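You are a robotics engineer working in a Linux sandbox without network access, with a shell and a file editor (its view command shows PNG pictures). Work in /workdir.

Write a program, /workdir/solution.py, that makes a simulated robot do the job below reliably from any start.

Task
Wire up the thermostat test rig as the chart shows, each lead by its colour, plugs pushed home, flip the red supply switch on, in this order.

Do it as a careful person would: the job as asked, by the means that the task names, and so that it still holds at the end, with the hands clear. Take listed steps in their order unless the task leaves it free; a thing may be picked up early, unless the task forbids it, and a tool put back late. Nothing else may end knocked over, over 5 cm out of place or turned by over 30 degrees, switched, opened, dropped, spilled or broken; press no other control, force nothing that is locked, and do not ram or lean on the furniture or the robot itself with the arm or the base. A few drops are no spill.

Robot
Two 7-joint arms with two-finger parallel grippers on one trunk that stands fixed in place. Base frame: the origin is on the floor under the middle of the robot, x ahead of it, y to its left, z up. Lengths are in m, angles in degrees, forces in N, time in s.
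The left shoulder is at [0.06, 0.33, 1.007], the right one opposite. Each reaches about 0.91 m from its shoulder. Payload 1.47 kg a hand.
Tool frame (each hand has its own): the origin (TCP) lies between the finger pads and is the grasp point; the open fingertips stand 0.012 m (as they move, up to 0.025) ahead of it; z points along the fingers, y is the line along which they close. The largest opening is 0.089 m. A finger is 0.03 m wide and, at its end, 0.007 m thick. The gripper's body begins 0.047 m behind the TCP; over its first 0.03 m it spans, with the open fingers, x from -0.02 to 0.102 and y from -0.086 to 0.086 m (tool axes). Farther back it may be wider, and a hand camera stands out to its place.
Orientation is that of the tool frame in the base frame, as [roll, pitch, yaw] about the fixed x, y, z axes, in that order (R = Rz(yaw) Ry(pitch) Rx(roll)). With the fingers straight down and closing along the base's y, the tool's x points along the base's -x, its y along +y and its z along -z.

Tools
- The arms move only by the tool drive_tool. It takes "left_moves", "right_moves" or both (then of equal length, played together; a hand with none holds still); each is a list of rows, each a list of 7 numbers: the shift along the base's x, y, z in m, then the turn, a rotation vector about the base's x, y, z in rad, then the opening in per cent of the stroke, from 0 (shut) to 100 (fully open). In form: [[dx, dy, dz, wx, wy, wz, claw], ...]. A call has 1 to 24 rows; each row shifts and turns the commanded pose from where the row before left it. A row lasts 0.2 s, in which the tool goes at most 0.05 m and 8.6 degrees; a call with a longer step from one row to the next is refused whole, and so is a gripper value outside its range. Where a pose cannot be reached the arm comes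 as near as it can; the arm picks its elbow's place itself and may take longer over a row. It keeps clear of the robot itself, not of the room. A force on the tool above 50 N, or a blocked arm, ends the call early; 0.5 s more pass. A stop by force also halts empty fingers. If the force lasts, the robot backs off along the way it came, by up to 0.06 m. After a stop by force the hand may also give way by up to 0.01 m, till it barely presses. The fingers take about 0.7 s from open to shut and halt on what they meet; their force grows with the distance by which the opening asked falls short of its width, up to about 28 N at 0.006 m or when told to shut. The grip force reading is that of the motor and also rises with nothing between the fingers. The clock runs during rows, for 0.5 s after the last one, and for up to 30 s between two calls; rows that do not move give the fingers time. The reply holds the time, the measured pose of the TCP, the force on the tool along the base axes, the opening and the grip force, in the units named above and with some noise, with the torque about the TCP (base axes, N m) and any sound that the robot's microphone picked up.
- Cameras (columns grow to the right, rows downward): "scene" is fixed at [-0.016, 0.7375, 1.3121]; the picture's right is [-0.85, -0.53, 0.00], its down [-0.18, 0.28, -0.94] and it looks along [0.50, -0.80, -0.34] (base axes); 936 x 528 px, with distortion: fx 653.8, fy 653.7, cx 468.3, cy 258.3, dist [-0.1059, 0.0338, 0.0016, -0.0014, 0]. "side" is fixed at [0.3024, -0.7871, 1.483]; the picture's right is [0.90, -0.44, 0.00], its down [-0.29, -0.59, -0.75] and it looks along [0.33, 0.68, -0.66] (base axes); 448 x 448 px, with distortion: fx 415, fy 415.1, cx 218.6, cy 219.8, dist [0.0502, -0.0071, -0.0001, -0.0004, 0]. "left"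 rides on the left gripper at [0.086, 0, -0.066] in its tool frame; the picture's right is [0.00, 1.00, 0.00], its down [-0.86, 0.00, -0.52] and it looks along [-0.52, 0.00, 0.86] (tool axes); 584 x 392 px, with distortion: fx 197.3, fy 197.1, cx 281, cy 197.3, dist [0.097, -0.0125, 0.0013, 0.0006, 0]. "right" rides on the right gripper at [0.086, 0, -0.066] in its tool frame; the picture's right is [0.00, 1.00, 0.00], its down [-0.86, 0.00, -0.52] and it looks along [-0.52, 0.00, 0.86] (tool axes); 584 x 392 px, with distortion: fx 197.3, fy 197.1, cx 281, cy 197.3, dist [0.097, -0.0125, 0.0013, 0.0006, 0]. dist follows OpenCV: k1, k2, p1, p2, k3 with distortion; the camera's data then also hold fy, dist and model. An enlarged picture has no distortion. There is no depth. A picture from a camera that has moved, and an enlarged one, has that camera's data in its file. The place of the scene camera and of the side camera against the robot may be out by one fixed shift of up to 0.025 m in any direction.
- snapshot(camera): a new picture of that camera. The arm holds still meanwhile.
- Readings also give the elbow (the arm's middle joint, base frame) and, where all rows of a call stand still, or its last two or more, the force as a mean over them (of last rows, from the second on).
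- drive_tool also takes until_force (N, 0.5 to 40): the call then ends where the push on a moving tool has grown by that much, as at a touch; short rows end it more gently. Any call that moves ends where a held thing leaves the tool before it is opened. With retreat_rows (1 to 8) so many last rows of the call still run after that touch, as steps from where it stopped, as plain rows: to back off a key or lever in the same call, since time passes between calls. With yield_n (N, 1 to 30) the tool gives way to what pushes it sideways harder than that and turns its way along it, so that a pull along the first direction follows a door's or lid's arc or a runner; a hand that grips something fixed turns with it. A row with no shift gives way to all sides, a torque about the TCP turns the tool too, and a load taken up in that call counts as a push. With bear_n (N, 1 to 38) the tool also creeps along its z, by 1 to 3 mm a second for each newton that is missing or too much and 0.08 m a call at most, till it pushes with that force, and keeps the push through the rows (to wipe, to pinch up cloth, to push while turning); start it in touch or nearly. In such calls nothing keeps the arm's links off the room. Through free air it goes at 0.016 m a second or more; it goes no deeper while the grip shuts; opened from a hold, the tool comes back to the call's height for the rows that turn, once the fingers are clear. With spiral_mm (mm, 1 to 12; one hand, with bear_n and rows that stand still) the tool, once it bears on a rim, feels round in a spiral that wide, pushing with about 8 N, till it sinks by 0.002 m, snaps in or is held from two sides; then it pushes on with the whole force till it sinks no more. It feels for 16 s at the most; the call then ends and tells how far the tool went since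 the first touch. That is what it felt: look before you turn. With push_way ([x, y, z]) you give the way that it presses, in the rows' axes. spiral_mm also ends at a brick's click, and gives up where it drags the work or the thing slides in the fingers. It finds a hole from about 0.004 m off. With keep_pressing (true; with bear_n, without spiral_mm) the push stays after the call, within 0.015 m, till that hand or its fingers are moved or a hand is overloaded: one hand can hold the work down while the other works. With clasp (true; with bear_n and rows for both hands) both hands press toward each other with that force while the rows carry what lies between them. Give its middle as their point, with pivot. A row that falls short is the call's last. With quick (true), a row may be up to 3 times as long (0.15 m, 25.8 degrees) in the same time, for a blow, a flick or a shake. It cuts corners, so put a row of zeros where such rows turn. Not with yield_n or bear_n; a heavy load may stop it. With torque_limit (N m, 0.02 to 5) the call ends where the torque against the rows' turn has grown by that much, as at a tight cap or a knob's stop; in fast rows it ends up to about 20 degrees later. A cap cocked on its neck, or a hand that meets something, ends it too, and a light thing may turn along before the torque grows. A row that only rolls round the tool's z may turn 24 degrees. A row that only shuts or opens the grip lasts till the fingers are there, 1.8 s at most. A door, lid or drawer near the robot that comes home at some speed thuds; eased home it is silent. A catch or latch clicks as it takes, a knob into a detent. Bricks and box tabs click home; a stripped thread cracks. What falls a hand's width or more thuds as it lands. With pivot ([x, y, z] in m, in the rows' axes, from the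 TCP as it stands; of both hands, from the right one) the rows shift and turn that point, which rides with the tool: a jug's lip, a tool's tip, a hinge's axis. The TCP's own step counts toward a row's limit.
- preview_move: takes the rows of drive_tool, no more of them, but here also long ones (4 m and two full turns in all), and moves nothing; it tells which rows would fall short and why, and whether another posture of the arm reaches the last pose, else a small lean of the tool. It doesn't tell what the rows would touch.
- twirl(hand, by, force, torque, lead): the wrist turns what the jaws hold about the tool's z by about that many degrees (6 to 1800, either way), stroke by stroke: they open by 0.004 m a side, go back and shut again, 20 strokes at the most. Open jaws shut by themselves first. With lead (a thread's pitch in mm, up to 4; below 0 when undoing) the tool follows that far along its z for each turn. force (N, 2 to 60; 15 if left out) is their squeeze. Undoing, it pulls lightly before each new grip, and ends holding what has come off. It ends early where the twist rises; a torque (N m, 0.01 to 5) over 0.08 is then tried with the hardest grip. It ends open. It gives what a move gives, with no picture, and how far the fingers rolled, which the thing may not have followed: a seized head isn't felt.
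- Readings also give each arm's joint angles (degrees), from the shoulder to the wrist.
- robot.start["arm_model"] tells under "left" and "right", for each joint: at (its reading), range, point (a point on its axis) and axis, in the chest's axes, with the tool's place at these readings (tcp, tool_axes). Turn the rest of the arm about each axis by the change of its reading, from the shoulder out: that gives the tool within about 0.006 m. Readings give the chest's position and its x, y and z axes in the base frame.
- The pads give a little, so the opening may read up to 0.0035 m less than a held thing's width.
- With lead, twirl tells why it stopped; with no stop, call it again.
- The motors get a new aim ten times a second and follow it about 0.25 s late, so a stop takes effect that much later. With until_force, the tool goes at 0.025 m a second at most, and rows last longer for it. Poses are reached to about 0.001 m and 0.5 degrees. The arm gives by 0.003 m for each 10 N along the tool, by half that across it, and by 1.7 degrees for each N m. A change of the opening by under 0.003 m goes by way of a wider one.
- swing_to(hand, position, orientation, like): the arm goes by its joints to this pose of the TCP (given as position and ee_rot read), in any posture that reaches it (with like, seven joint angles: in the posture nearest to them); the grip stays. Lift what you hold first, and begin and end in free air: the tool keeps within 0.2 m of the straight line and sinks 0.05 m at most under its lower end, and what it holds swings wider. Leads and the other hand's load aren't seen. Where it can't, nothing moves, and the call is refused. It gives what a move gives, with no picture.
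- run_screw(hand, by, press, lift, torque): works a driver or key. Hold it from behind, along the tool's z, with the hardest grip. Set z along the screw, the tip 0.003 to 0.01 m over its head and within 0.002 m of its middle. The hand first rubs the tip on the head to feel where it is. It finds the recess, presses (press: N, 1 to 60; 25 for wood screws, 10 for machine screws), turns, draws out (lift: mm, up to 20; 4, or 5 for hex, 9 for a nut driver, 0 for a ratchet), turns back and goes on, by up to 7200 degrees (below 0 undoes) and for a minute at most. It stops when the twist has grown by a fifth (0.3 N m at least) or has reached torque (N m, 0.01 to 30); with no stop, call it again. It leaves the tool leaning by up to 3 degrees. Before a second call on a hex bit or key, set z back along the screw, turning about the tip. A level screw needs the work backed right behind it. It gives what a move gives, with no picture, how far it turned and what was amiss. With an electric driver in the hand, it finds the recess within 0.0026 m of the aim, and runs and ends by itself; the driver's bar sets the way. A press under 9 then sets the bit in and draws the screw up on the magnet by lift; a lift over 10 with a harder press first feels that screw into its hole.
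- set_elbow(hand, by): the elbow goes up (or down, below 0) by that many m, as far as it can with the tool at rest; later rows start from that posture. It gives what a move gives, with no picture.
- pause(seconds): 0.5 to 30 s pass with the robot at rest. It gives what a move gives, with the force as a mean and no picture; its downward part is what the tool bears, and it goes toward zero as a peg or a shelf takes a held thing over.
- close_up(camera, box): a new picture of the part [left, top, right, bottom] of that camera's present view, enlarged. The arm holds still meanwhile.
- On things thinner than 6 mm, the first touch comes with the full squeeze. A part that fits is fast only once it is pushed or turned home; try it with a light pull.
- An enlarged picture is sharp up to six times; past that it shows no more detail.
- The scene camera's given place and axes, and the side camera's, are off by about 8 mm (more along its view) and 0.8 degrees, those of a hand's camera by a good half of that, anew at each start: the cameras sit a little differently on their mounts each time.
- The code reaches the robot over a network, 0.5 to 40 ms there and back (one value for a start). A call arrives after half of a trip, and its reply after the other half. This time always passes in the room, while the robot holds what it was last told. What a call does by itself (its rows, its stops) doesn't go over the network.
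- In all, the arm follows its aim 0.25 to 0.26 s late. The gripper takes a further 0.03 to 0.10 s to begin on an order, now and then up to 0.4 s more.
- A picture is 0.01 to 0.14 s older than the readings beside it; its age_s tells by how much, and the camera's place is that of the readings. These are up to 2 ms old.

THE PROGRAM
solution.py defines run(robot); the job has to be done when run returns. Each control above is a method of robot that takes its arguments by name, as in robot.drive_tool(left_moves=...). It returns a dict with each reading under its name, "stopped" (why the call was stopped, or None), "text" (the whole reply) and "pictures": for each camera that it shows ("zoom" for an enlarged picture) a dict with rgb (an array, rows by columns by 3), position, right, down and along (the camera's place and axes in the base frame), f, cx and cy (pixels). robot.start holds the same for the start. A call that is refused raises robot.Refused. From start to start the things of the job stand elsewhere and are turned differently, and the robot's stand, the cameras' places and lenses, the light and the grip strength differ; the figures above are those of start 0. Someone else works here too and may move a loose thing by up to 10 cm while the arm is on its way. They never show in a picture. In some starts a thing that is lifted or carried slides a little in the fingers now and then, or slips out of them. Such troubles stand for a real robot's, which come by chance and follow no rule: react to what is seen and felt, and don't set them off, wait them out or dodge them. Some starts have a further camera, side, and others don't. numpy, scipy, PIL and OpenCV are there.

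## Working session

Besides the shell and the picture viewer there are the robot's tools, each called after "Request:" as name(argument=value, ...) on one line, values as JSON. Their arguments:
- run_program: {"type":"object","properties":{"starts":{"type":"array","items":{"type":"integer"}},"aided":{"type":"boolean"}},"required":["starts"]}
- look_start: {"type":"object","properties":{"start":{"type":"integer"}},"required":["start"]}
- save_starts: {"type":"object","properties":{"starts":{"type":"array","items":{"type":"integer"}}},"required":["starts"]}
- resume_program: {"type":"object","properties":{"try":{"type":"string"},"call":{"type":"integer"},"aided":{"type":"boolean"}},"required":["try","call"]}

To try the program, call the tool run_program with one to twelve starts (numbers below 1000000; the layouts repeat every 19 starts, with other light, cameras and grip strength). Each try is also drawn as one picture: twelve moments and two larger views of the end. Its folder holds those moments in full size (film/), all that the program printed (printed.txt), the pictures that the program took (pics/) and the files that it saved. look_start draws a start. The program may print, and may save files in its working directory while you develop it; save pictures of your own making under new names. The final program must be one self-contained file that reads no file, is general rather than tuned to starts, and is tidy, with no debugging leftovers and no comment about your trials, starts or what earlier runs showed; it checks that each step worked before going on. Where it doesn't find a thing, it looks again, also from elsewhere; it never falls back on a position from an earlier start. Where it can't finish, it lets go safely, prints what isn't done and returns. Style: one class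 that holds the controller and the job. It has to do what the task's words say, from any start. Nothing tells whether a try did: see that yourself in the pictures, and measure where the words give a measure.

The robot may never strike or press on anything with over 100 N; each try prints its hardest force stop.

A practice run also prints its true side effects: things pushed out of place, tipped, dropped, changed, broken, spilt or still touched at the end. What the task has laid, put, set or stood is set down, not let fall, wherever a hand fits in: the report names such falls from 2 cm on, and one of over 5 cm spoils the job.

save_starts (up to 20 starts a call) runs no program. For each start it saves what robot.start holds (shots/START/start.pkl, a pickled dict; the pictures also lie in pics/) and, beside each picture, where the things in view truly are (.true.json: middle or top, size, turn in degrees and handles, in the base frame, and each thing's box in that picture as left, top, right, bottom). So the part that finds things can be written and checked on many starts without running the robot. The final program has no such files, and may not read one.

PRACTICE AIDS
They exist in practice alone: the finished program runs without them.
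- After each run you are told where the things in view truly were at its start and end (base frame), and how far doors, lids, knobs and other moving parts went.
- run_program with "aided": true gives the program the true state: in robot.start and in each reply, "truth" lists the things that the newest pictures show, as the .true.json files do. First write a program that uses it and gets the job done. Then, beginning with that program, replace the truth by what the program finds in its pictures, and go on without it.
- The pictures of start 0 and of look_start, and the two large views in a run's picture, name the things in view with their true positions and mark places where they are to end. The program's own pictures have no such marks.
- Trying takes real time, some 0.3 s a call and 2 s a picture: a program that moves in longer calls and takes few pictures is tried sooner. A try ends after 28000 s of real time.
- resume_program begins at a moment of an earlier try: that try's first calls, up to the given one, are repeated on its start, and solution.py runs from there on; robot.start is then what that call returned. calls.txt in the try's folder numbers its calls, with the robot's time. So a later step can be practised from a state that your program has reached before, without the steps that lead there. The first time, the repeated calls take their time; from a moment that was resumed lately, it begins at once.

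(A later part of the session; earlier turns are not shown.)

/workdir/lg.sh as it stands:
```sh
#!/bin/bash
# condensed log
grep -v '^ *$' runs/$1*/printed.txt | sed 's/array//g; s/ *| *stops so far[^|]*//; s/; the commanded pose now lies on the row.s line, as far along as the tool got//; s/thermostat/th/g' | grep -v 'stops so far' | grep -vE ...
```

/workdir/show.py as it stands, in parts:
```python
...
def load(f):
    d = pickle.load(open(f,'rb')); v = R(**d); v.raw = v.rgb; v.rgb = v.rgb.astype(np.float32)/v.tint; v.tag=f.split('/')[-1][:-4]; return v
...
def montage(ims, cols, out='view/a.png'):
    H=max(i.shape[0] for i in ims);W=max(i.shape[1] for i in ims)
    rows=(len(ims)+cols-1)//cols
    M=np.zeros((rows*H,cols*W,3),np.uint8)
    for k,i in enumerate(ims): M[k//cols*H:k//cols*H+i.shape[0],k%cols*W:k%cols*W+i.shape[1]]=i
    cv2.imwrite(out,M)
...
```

```bash
cd /workdir; for s in 78 ; do echo "=== $s"; ./lg.sh 022_start$s 'mouth|chart|grips|plan to|check_hold|_seating|_examine|closed True|push |FORCE|cable shift|end for|stops so|is home|rig \[' 130 | sed 's/try.*//'; done;  ./lg.sh 022_start43 'mouth|chart|grips|plan to' 150 | grep -B4 -A6 "pressing the plug"; ./lg.sh 022_start73 'mouth|chart|grips|plan to' 150 | grep -B4 -A4 "push False"
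```

```text
=== 78
  survey v016 t=76.3 
[  84.4 s] taking the green plug for th ALARM with the right hand
  survey v022 t=147.4 
[ 155.5 s] taking the blue plug for th COOL with the right hand
  survey v028 t=210.0 
[ 217.4 s] taking the blue plug for FAN with the right hand
[ 231.0 s] laying the blue plug down for a new grip
    lower from [ -81.6 -226.3   31.3] w 0.0132 F [0.3, 0.9, -0.7]
  survey v032 t=253.3 
[ 253.3 s] taking the orange plug for th HEAT with the left hand
  survey v038 t=303.8 
[ 303.8 s] taking the red plug for 12 V SUPPLY with the left hand
  survey v044 t=353.8 
[ 353.8 s] taking the orange plug for HEATER with the right hand
  survey v050 t=396.2 
[ 396.2 s] taking the blue plug for FAN with the right hand
  survey v056 t=442.4 
    draws 15 [(([-104.8,   43.6]), 91, ([-75., 265.])), (([-104. ,   33.6]), 89, ([-75., 265.]))]
[ 448.6 s] drawing the red lead into the open with the left hand
    lower from [-74.8 266.4  20.4] w 0.0027 F [0.5, -1.1, -0.6]
    shed [ 92. -39.   7.]
      >> 486.9 travel heard: pop
[ 498.3 s] there is no plug in 12 V SUPPLY
  survey v061 t=498.3 
[ 506.2 s] taking the red plug for th POWER with the right hand
[ 522.5 s] the fingers shut on 16.0 mm, which is not a plug alone
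  survey v065 t=533.4 
[ 541.1 s] taking the red plug for 12 V SUPPLY with the right hand
[ 557.2 s] something lies under the fingers
    closed False width 0.0179 off [ 0.   1.1 12. ] [ 0.2  0.2 -0.2] F [0.0, -1.1, 0.8] grip 0.0
  survey v069 t=565.9 
    draws 34 [(([-250.9,  177.2]), 72, ([-183.8,  205.5])), (([-244.7,  196.5]), 70, ([-165.6,  225.3]))]
[ 565.9 s] drawing the red lead into the open with the left hand
    lower from [-183.5  206.1   20.1] w 0.0028 F [-0.1, 0.0, 0.0]
    shed [ 72. -13.  38.]
  survey v076 t=616.4 
[ 616.4 s] taking the red plug for 12 V SUPPLY with the right hand
  survey v082 t=662.3 
[ 662.3 s] taking the red plug for th POWER with the right hand
  survey v088 t=717.7 
[ 717.7 s] taking the white plug for PROBE with the left hand
  survey v094 t=773.0 
[ 773.0 s] taking the green plug for ALARM with the right hand
  survey v100 t=820.5 
    draws 20 [(([-136.5,  -34.8]), 81, ([-93.1, 205.5])), (([-135.1,  -24.8]), 86, ([-111.2,  185.7]))]
[ 826.4 s] drawing the white lead into the open with the left hand
    lower from [-94.7 207.3  19.6] w 0.0024 F [0.0, -1.1, 0.1]
    shed [ 81. -40.  -0.]
  survey v104 t=869.4 
    draws 17 [(([-129.1,    0.3]), 116, ([-220. ,   86.6])), (([-151.4,   75. ]), 89, ([-165.6,  205.5]))]
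[ 874.8 s] drawing the white lead into the open with the left hand
    lower from [-220.3   86.2   18.7] w 0.003 F [0.3, 0.7, -0.1]
    shed [116. -35. -19.]
  survey v108 t=912.1 
[ 912.1 s] taking the white plug for th PROBE with the right hand
      >> 1013.1 switch_on heard: click
[1016.5 s] the supply is switched on
RESULT home 10 switch True tries [1, 1, 1, 4, 3, 1, 3, 1, 2, 1] pics 124
    push True went [12.6  0.2 -1.3] F [0.2, 0.4, -3.1] w 0.0123 j [ -70.   32.   58.  124.  -42.   37. -164.]
     v107_seating green at [ -15.7 -296.8   -0. ] shift [-0.7  0.2 -0. ] turn [-0.3  0.1 -0. ] rise -0.1 sup 1.00 1.00
[ 869.4 s] the green plug is home in ALARM
     v108_seating red at [-15.8 222.2  -0. ] shift [-0.8 -0.8 -0. ] turn [-1.5  0.   2.1] rise -0.1 sup 0.97 0.88
[ 878.1 s] pressing the plug in 12 V SUPPLY home
    closed True width 0.0126 off [-0.5 -0.   0.7] [-0.3 -0.1 -0.1] F [1.4, -2.9, 0.0] grip 28.0
      >> 888.4 push stopped in row 10 (left hand): FORCE
    push False went [ 1.6 -0.2  0.1] F [-2.6, -0.9, 1.5] w 0.0126 j [  43.   26.  -16.  115.    5.   34. -152.]
     v109_seating red at [-14.5 222.4  -0. ] shift [ 0.5 -0.6 -0. ] turn [0.1 0.1 1.6] rise -0.1 sup 1.00 1.00
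     v110_seating white at [-14.8 132.    0. ] shift [0.2 0.  0. ] turn [-3.3  0.  -0.7] rise -0.0 sup 1.00 1.00
     v111_seating orange at [-14.3   0.1  -0. ] shift [ 0.7  0.1 -0. ] turn [-3.7  0.1 -0.4] rise -0.0 sup 1.00 1.00
     v101_seating orange at [-16.3   0.8  -0. ] shift [-1.3  0.8 -0. ] turn [-0.2  0.  -2.2] rise -0.0 sup 0.99 1.00
[ 842.8 s] pressing the plug in th HEAT home
    closed True width 0.0122 off [0.3 0.2 0.2] [-0.3 -0.1  0.3] F [-0.8, -1.0, 0.3] grip 27.8
      >> 854.4 push stopped in row 10 (right hand): FORCE
    push False went [ 2.  -0.   0.3] F [-1.5, -0.7, 1.1] w 0.0122 j [   3.   43.   12.   86.  -14.   46. -157.]
     v102_seating orange at [-14.6   0.3   0. ] shift [0.4 0.3 0. ] turn [-1.1 -0.  -1.6] rise 0.0 sup 1.00 1.00
     v103_seating blue at [-14.  -32.9  -0. ] shift [ 1.   0.1 -0. ] turn [-0.9 -0.  -0.1] rise 0.0 sup 1.00 1.00
     v104_seating green at [-14.6 -65.9   0. ] shift [0.4 0.1 0. ] turn [-1.   0.  -0.1] rise -0.0 sup 1.00 1.00
     v105_seating orange at [ -15.1 -137.1   -0. ] shift [-0.1 -0.1 -0. ] turn [-0.6  0.   0.2] rise -0.1 sup 1.00 1.00
```

```bash
cd /workdir; ls runs/022_start78 | grep -E '^v0(5[5-9]|6[0-2])' | tr '\n' ' '; ./lg.sh 022_start66 'mouth|chart|grips|plan to|check_hold|_seating|_examine|closed True|push |FORCE|cable shift|end for|stops so|is home|rig \[' 130 | sed 's/try.*//' | grep -B8 -A3 pop; ls runs/022_start66 | grep -E '^v0(8[89]|9[0-9])' | tr '\n' ' '
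cat > t20.py <<'E'
import sys, glob, cv2, numpy as np
from show import load, montage
# t20.py cols scale run:num ...
ims=[]
for a in sys.argv[3:]:
    run,n=a.split(':'); f=glob.glob(f'runs/{run}/v{int(n):03d}_*.pkl')[0]; v=load(f); sc=float(sys.argv[2])
    im=cv2.resize(np.ascontiguousarray(v.raw[::-1,::-1,::-1]),None,fx=sc,fy=sc,interpolation=cv2.INTER_CUBIC if sc>1 else cv2.INTER_AREA)
    cv2.putText(im,run+' '+v.tag,(4,14),0,0.45,(0,255,255),1); ims.append(im)
montage(ims,int(sys.argv[1]))
E
```

```text
v055_seating.fit v055_seating.pkl v056_survey.pkl v057_survey.pkl v058_onto_cable.pkl v059_released.pkl v060_survey.pkl v061_survey.pkl v062_seating.fit v062_seating.pkl [ 658.3 s] taking the white plug for th PROBE with the right hand
[ 675.1 s] something lies under the fingers
    closed False width 0.0176 off [-0.   0.6  7.2] [0.1 0.1 0.3] F [0.3, 0.1, 0.1] grip 0.1
  survey v090 t=681.6 
    draws 25 [(([-178.5,    3.6]), 70, ([-75. , 185.7])), (([-175.3,   13.2]), 74, ([-75. , 185.7]))]
[ 688.4 s] drawing the white lead into the open with the left hand
    lower from [-75.4 186.4  18.6] w 0.0027 F [0.0, -0.6, -0.6]
    shed [ 72. -39.   7.]
      >> 723.3 travel heard: pop
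[ 742.7 s] there is no plug in PROBE
  survey v098 t=756.5 
[ 756.5 s] taking the white plug for th PROBE with the right hand
v088_examine.fit v088_examine.pkl v089_examine.fit v089_examine.pkl v090_survey.pkl v091_survey.pkl v092_onto_cable.pkl v093_released.pkl v094_survey.pkl v095_survey.pkl v096_seating.fit v096_seating.pkl v097_seating.fit v097_seating.pkl v098_seating.fit v098_seating.pkl v099_seating.fit v099_seating.pkl 
```

```bash
cd /workdir; python3 t20.py 3 1.0 022_start78:56 022_start78:59 022_start78:60 022_start66:90 022_start66:93 022_start66:94
```

```text
(no output)
```

View /workdir/view/a.png

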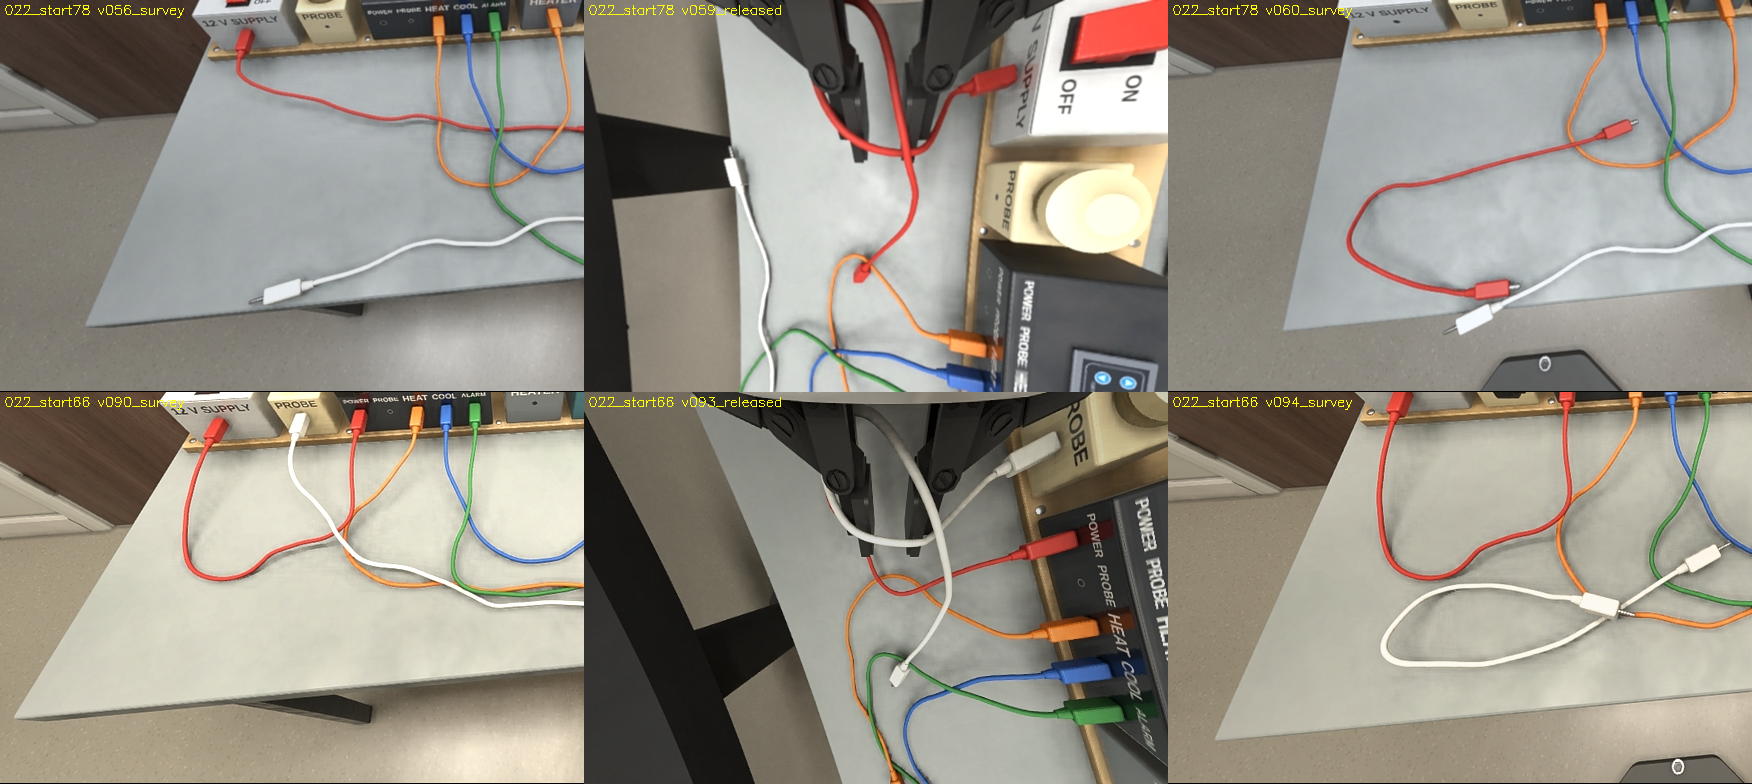

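```bash
cd /workdir; cat > t21.py <<'E'
import glob,re,sys
for f in sorted(glob.glob('runs/01[3-8]*/printed.txt')+glob.glob('runs/02[2-9]*/printed.txt')):
    L=open(f).read().split('\n'); 
    for i,l in enumerate(L):
        m=re.search(r'drawing the (\w+) lead .* the (\w+) hand',l)
        if not m: continue
        d=next((x for x in L[i::-1] if 'draws' in x),''); nums=re.findall(r'-?\d+\.?\d*',d)
        j=next((k for k in range(i+1,len(L)) if 'survey v' in L[k]),len(L)); seg='\n'.join(L[i:j+1])
        lo=re.search(r'lower from \[ *(\S+) +(\S+)',seg)
        if m.group(1) in('red','white') and lo: print(f.split('/')[1],m.group(1),m.group(2),nums[1:4],'->',lo.groups(),'POP' if 'pop' in seg else '', 'thud' if 'thud' in seg else '','caught' if 'caught' in seg else '')
E
python3 t21.py | sed "s/'//g; s/_start/:/" | awk '{print}' | tail -70
```

```text
013:20 red left [-90.1, 19.2, 89] -> (-128.4, 243.8)   
013:21 red left [-152.5, -18.7, 74] -> (-185.2, 185.5)   
013:21 white left [-129.9, -33.7, 84] -> (-217.8, 185.4)   caught
013:21 white left [-200.1, 78.2, 122] -> (-219.9, 106.5)   
013:21 white left [-203.8, 70.5, 118] -> (-201.4, 107.)   
013:22 red left [-154.9, -63.9, 96] -> (-185.6, 144.7)   
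013:23 red left [-114.1, 42.8, 89] -> (-75.7, 267.4)   
013:24 red left [-113.5, 37.4, 96] -> (-74.3, 244.4)   
013:25 red left [-143.3, -4.1, 67] -> (-144.8, -4.6)   
013:25 red left [-146.8, 4.4, 68] -> (-111.5, 205.3)   
013:26 red left [-128.2, 22.9, 79] -> (-163.8, 246.5)   
013:27 red left [-130.7, 40., 87] -> (-94., 246.6)   
013:27 red left [-157.9, 104.4, 108] -> (-184.2, 125.8)   
013:28 red left [-152.2, -22.7, 76] -> (-110.9, 185.5)   
013:28 red left [-137.2, 89.4, 112] -> (-128.4, 126.6)   
013:30 red left [-106.5, 26.2, 86] -> (-74.6, 244.4)   
013:30 white left [-165.9, 37.1, 67] -> (-168.6, 205.6) POP thud caught
013:31 red left [-96.5, 40.3, 100] -> (-148.8, 264.5)   
013:31 white left [-220.1, -74.5, 66] -> (-203.6, 46.5)   
013:33 red left [-150.8, 34.9, 75] -> (-218.9, 267.2)   
013:33 red left [-140., 305.5, -76] -> (-109.9, 128.) POP  
013:33 red left [-113., 256.1, -58] -> (-166.3, 87.7)   
013:33 white left [-248.8, 96.8, -97] -> (-185.1, 68.1)   
015:29 red left [-143.1, -2.7, 67] -> (-109., 204.8)   
015:30 red left [-110.1, 44.4, 96] -> (-73.7, 264.)   
015:32 red left [-97.6, 24.8, 89] -> (-149.7, 243.9)   
015:33 red left [-148.1, 33.4, 75] -> (-75., 204.)   
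015:34 red left [-106.8, 43.5, 90] -> (-74.5, 263.7)   
015:35 red right [-132.4, 39.7, 86] -> (-93., 246.2)   
015:35 white right [-171.2, -23.7, 71] -> (-165.6, 69.3)   caught
015:36 red left [-128.2, -2.6, 68] -> (-93.2, 205.3)   
015:37 red left [-160.1, -39.9, 85] -> (-128.4, 167.4)   
015:38 red right [-124.5, 8.3, 66] -> (-74.5, 266.9)   
015:40 red left [-152.8, -19.7, 72] -> (-112.6, 183.8)   
015:40 white left [-136.6, -57., 75] -> (-139.6, -39.7)   
015:40 white right [-144.4, -69.7, 76] -> (-187.5, 65.5)   caught
015:40 white left [-147.9, -45.8, 130] -> (-164.7, 87.)   
015:49 red left [-113.1, 48.5, 95] -> (-73.3, 267.)   
015:52 red left [-160.4, 40.7, 78] -> (-75.6, 206.)   
018:43 red left [-109.4, 40.5, 102] -> (-146.6, 244.2)   
018:71 red left [-152.8, 24.9, 70] -> (-182.9, 265.5) POP thud 
018:71 red left [-124.5, 237.7, -84] -> (-130.3, 25.)   
022:109 red left [-146.2, 19.2, 69] -> (-218.6, 223.8)   
022:43 red left [-115.4, 42.6, 98] -> (-73.5, 245.9)   
022:62 red left [-98.6, 44.3, 102] -> (-76.3, 268.)   
022:62 white left [-161.4, 16.5, 83] -> (-112.4, 146.3)   
022:62 white left [-166.2, 56., 81] -> (-91.9, 185.9)   
022:62 white left [-173.6, 115.7, 91] -> (-183.2, 145.)   
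022:66 red left [-95.7, 25.3, 86] -> (-146.6, 243.8)   
022:66 white left [-178.5, 3.6, 70] -> (-75.4, 186.4) POP  
022:66 white left [-237.2, 135.6, -106] -> (-184.2, 27.8)   
022:66 white left [-165., 49.6, 118] -> (-220.6, 126.7)   
022:66 white left [-176.7, 123.8, 98] -> (-219.9, 145.8)   
022:71 red left [-145.9, 33.1, 77] -> (-74.5, 207.9)   
022:71 red left [-108.7, 114.8, 62] -> (-93.2, 204.5)   
022:73 red right [-103.7, 28.2, 89] -> (-77.1, 246.1)   
022:73 red right [-129.2, 39.8, 107] -> (-128.7, 106.7)   
022:73 white right [-176.3, -27., 67] -> (-147.8, 83.9)   
022:75 red left [-93.7, 10.5, 82] -> (-127.7, 244.4)   
022:76 red right [-94.4, 38.9, 94] -> (-130.5, 266.4)   
022:78 red left [-104.8, 43.6, 91] -> (-74.8, 266.4) POP  
022:78 red left [-250.9, 177.2, 72] -> (-183.5, 206.1)   
022:78 white left [-136.5, -34.8, 81] -> (-94.7, 207.3)   
022:78 white left [-129.1, 0.3, 116] -> (-220.3, 86.2)   
022:87 red left [-98.5, 27.3, 91] -> (-149.4, 246.4)   
```

```bash
cd /workdir; python3 t20.py 6 0.55 $(for d in runs/022*; do for f in $d/v*released.pkl; do [ -f $f ] && echo "$(basename $d):$(basename $f | cut -c2-4)"; done; done)
```

```text
(no output)
```

View /workdir/view/a.png

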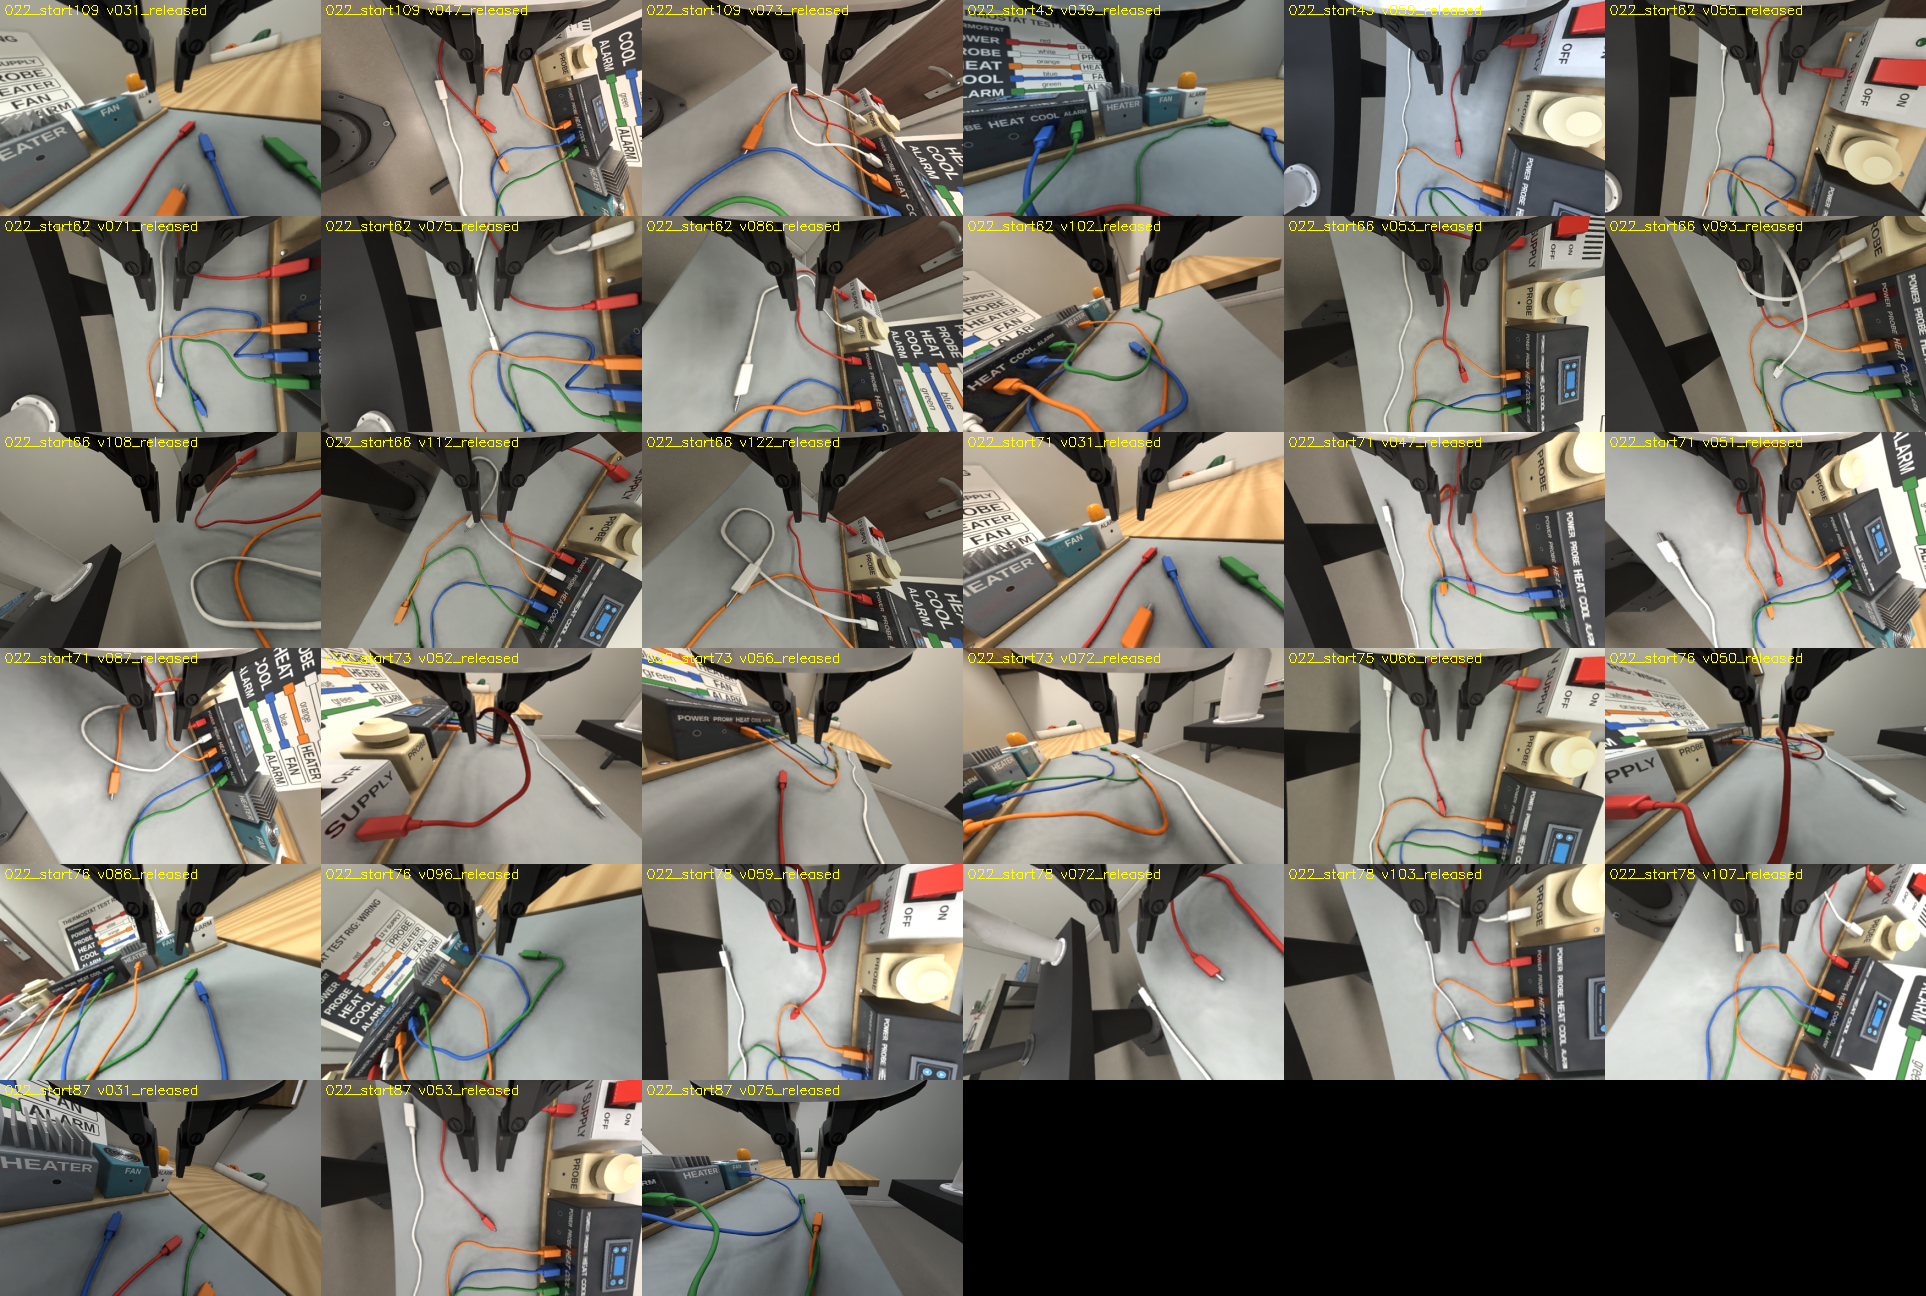

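```bash
cd /workdir; cat t6.py | head -60; cat ed.py
```

```text
import cv2, numpy as np, core, time, sys, glob, pickle
from core import *
from show import load, montage
COL={'red':(0,0,160),'orange':(0,90,160),'green':(0,110,0),'blue':(160,40,0),'white':(160,0,160)}
def bot(filled=()):
    w=RigWirer(Record(start={'time':0})); w.filled=set(filled)
    w.colour={s:c for row,c in zip(CHART_ROWS,["red","white","orange","blue","green"]) for s in row}; return w
def px(p): return (int(round((MAP_Y[-1]-p[1])*1000)), int(round((MAP_X[-1]-p[0])*1000)))
def picture(w, vs, leads, maps=None):
    G=grid(MAP_X,MAP_Y,[LYING_Z]); rg=[sample(v,v.raw.astype(np.float32),G) for v in vs]
    rgb=np.nan_to_num(np.where((MAP_Y>vs[0].eye[1])[None,:,None],rg[0],rg[1]))
    im=np.ascontiguousarray(np.clip(rgb,0,255).astype(np.uint8)[::-1,::-1,::-1])
    for c,l in leads.items():
        if l.line is not None:
            for i,p in enumerate(l.line[::2]): cv2.circle(im,px(p),0,COL[c],-1)
            for o in leads.values():
                if o is not l and o.line is not None:
                    for p in l.track[w.passes_under(l,o)]: cv2.circle(im,px(p),4,COL[c],1)
        for p in filter(None,l.plugs):
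            cv2.arrowedLine(im,px(p.centre),px(p.centre+0.03*p.axes[:,0]),(0,0,0),1,tipLength=0.2)
    return im
if __name__=='__main__':
    ims=[]
    for r,a,b,f in (('008_start10','v016_run','v017_run',()),('008_start10','v026_run','v027_run',['thermostat ALARM']),('008_start13','v026_run','v027_run',['thermostat ALARM'])):
        w=bot(f); vs=[load(f'runs/{r}/{n}.pkl') for n in (a,b)]
        w.tint={h:vs[0].tint for h in HANDS}; vs[0]=w.balance(vs[0]); vs[1].rgb=vs[1].raw/w.tint[vs[0].hand]; print(w.tint[vs[0].hand])
        t=time.time(); maps=w.map_leads(vs); leads={c:w.find_lead(c,vs,maps) for c in COLOURS}; print('time',time.time()-t, [w.shows_plug(vs,s) for s in SOCKET_Y])
        for c,l in leads.items(): print(c,len(l.line)*2,[(np.round(p.centre[:2]*1e3),round(p.heading),round(p.score,2),round(p.support,2)) for p in l.plugs])
        im=picture(w,vs,leads)
        for s in ('thermostat POWER','thermostat PROBE'):
            e=w.free_end(leads,s); t=time.time(); d=w.draws(e); g=w.grips(e.plug); print(s,e.snare,len(d),d[:1],time.time()-t, g[0].hindrance)
            cv2.arrowedLine(im,px(d[0][0]),px(d[0][2]),(255,0,255),1,tipLength=0.05)
        ims+= [im, np.clip(np.dstack([maps['blue']+maps['white'],maps['green']+maps['white']+0.5*maps['orange'],maps['red']+maps['orange']+maps['white']])*255,0,255).astype(np.uint8)[::-1,::-1]]
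    montage(ims,2)
    for r in ('008_start10','008_start13'): print(bot().chart_colours(load(f'runs/{r}/v015_run.pkl')), [bot().lamp_lit(load(f'runs/{r}/{n}_run.pkl')) for n in ('v028','v029')])
import re
class Ed:
    def __init__(s,f='core.py'): s.f=f; s.s=open(f).read()
    def rep(s,a,b,n=1):
        assert s.s.count(a)>=1,a
        assert n==0 or s.s.count(a)==n,(a,s.s.count(a))
        s.s=s.s.replace(a,b)
    def method(s,name,new):
        m=re.search(r'    def '+name+r'\(.*?(?=\n    def |\n    # -----|\n\ndef run)',s.s,re.S); assert m,name
        s.s=s.s[:m.start()]+new.strip('\n')+'\n'+s.s[m.end():]
    def save(s): compile(s.s,s.f,'exec'); open(s.f,'w').write(s.s)
```

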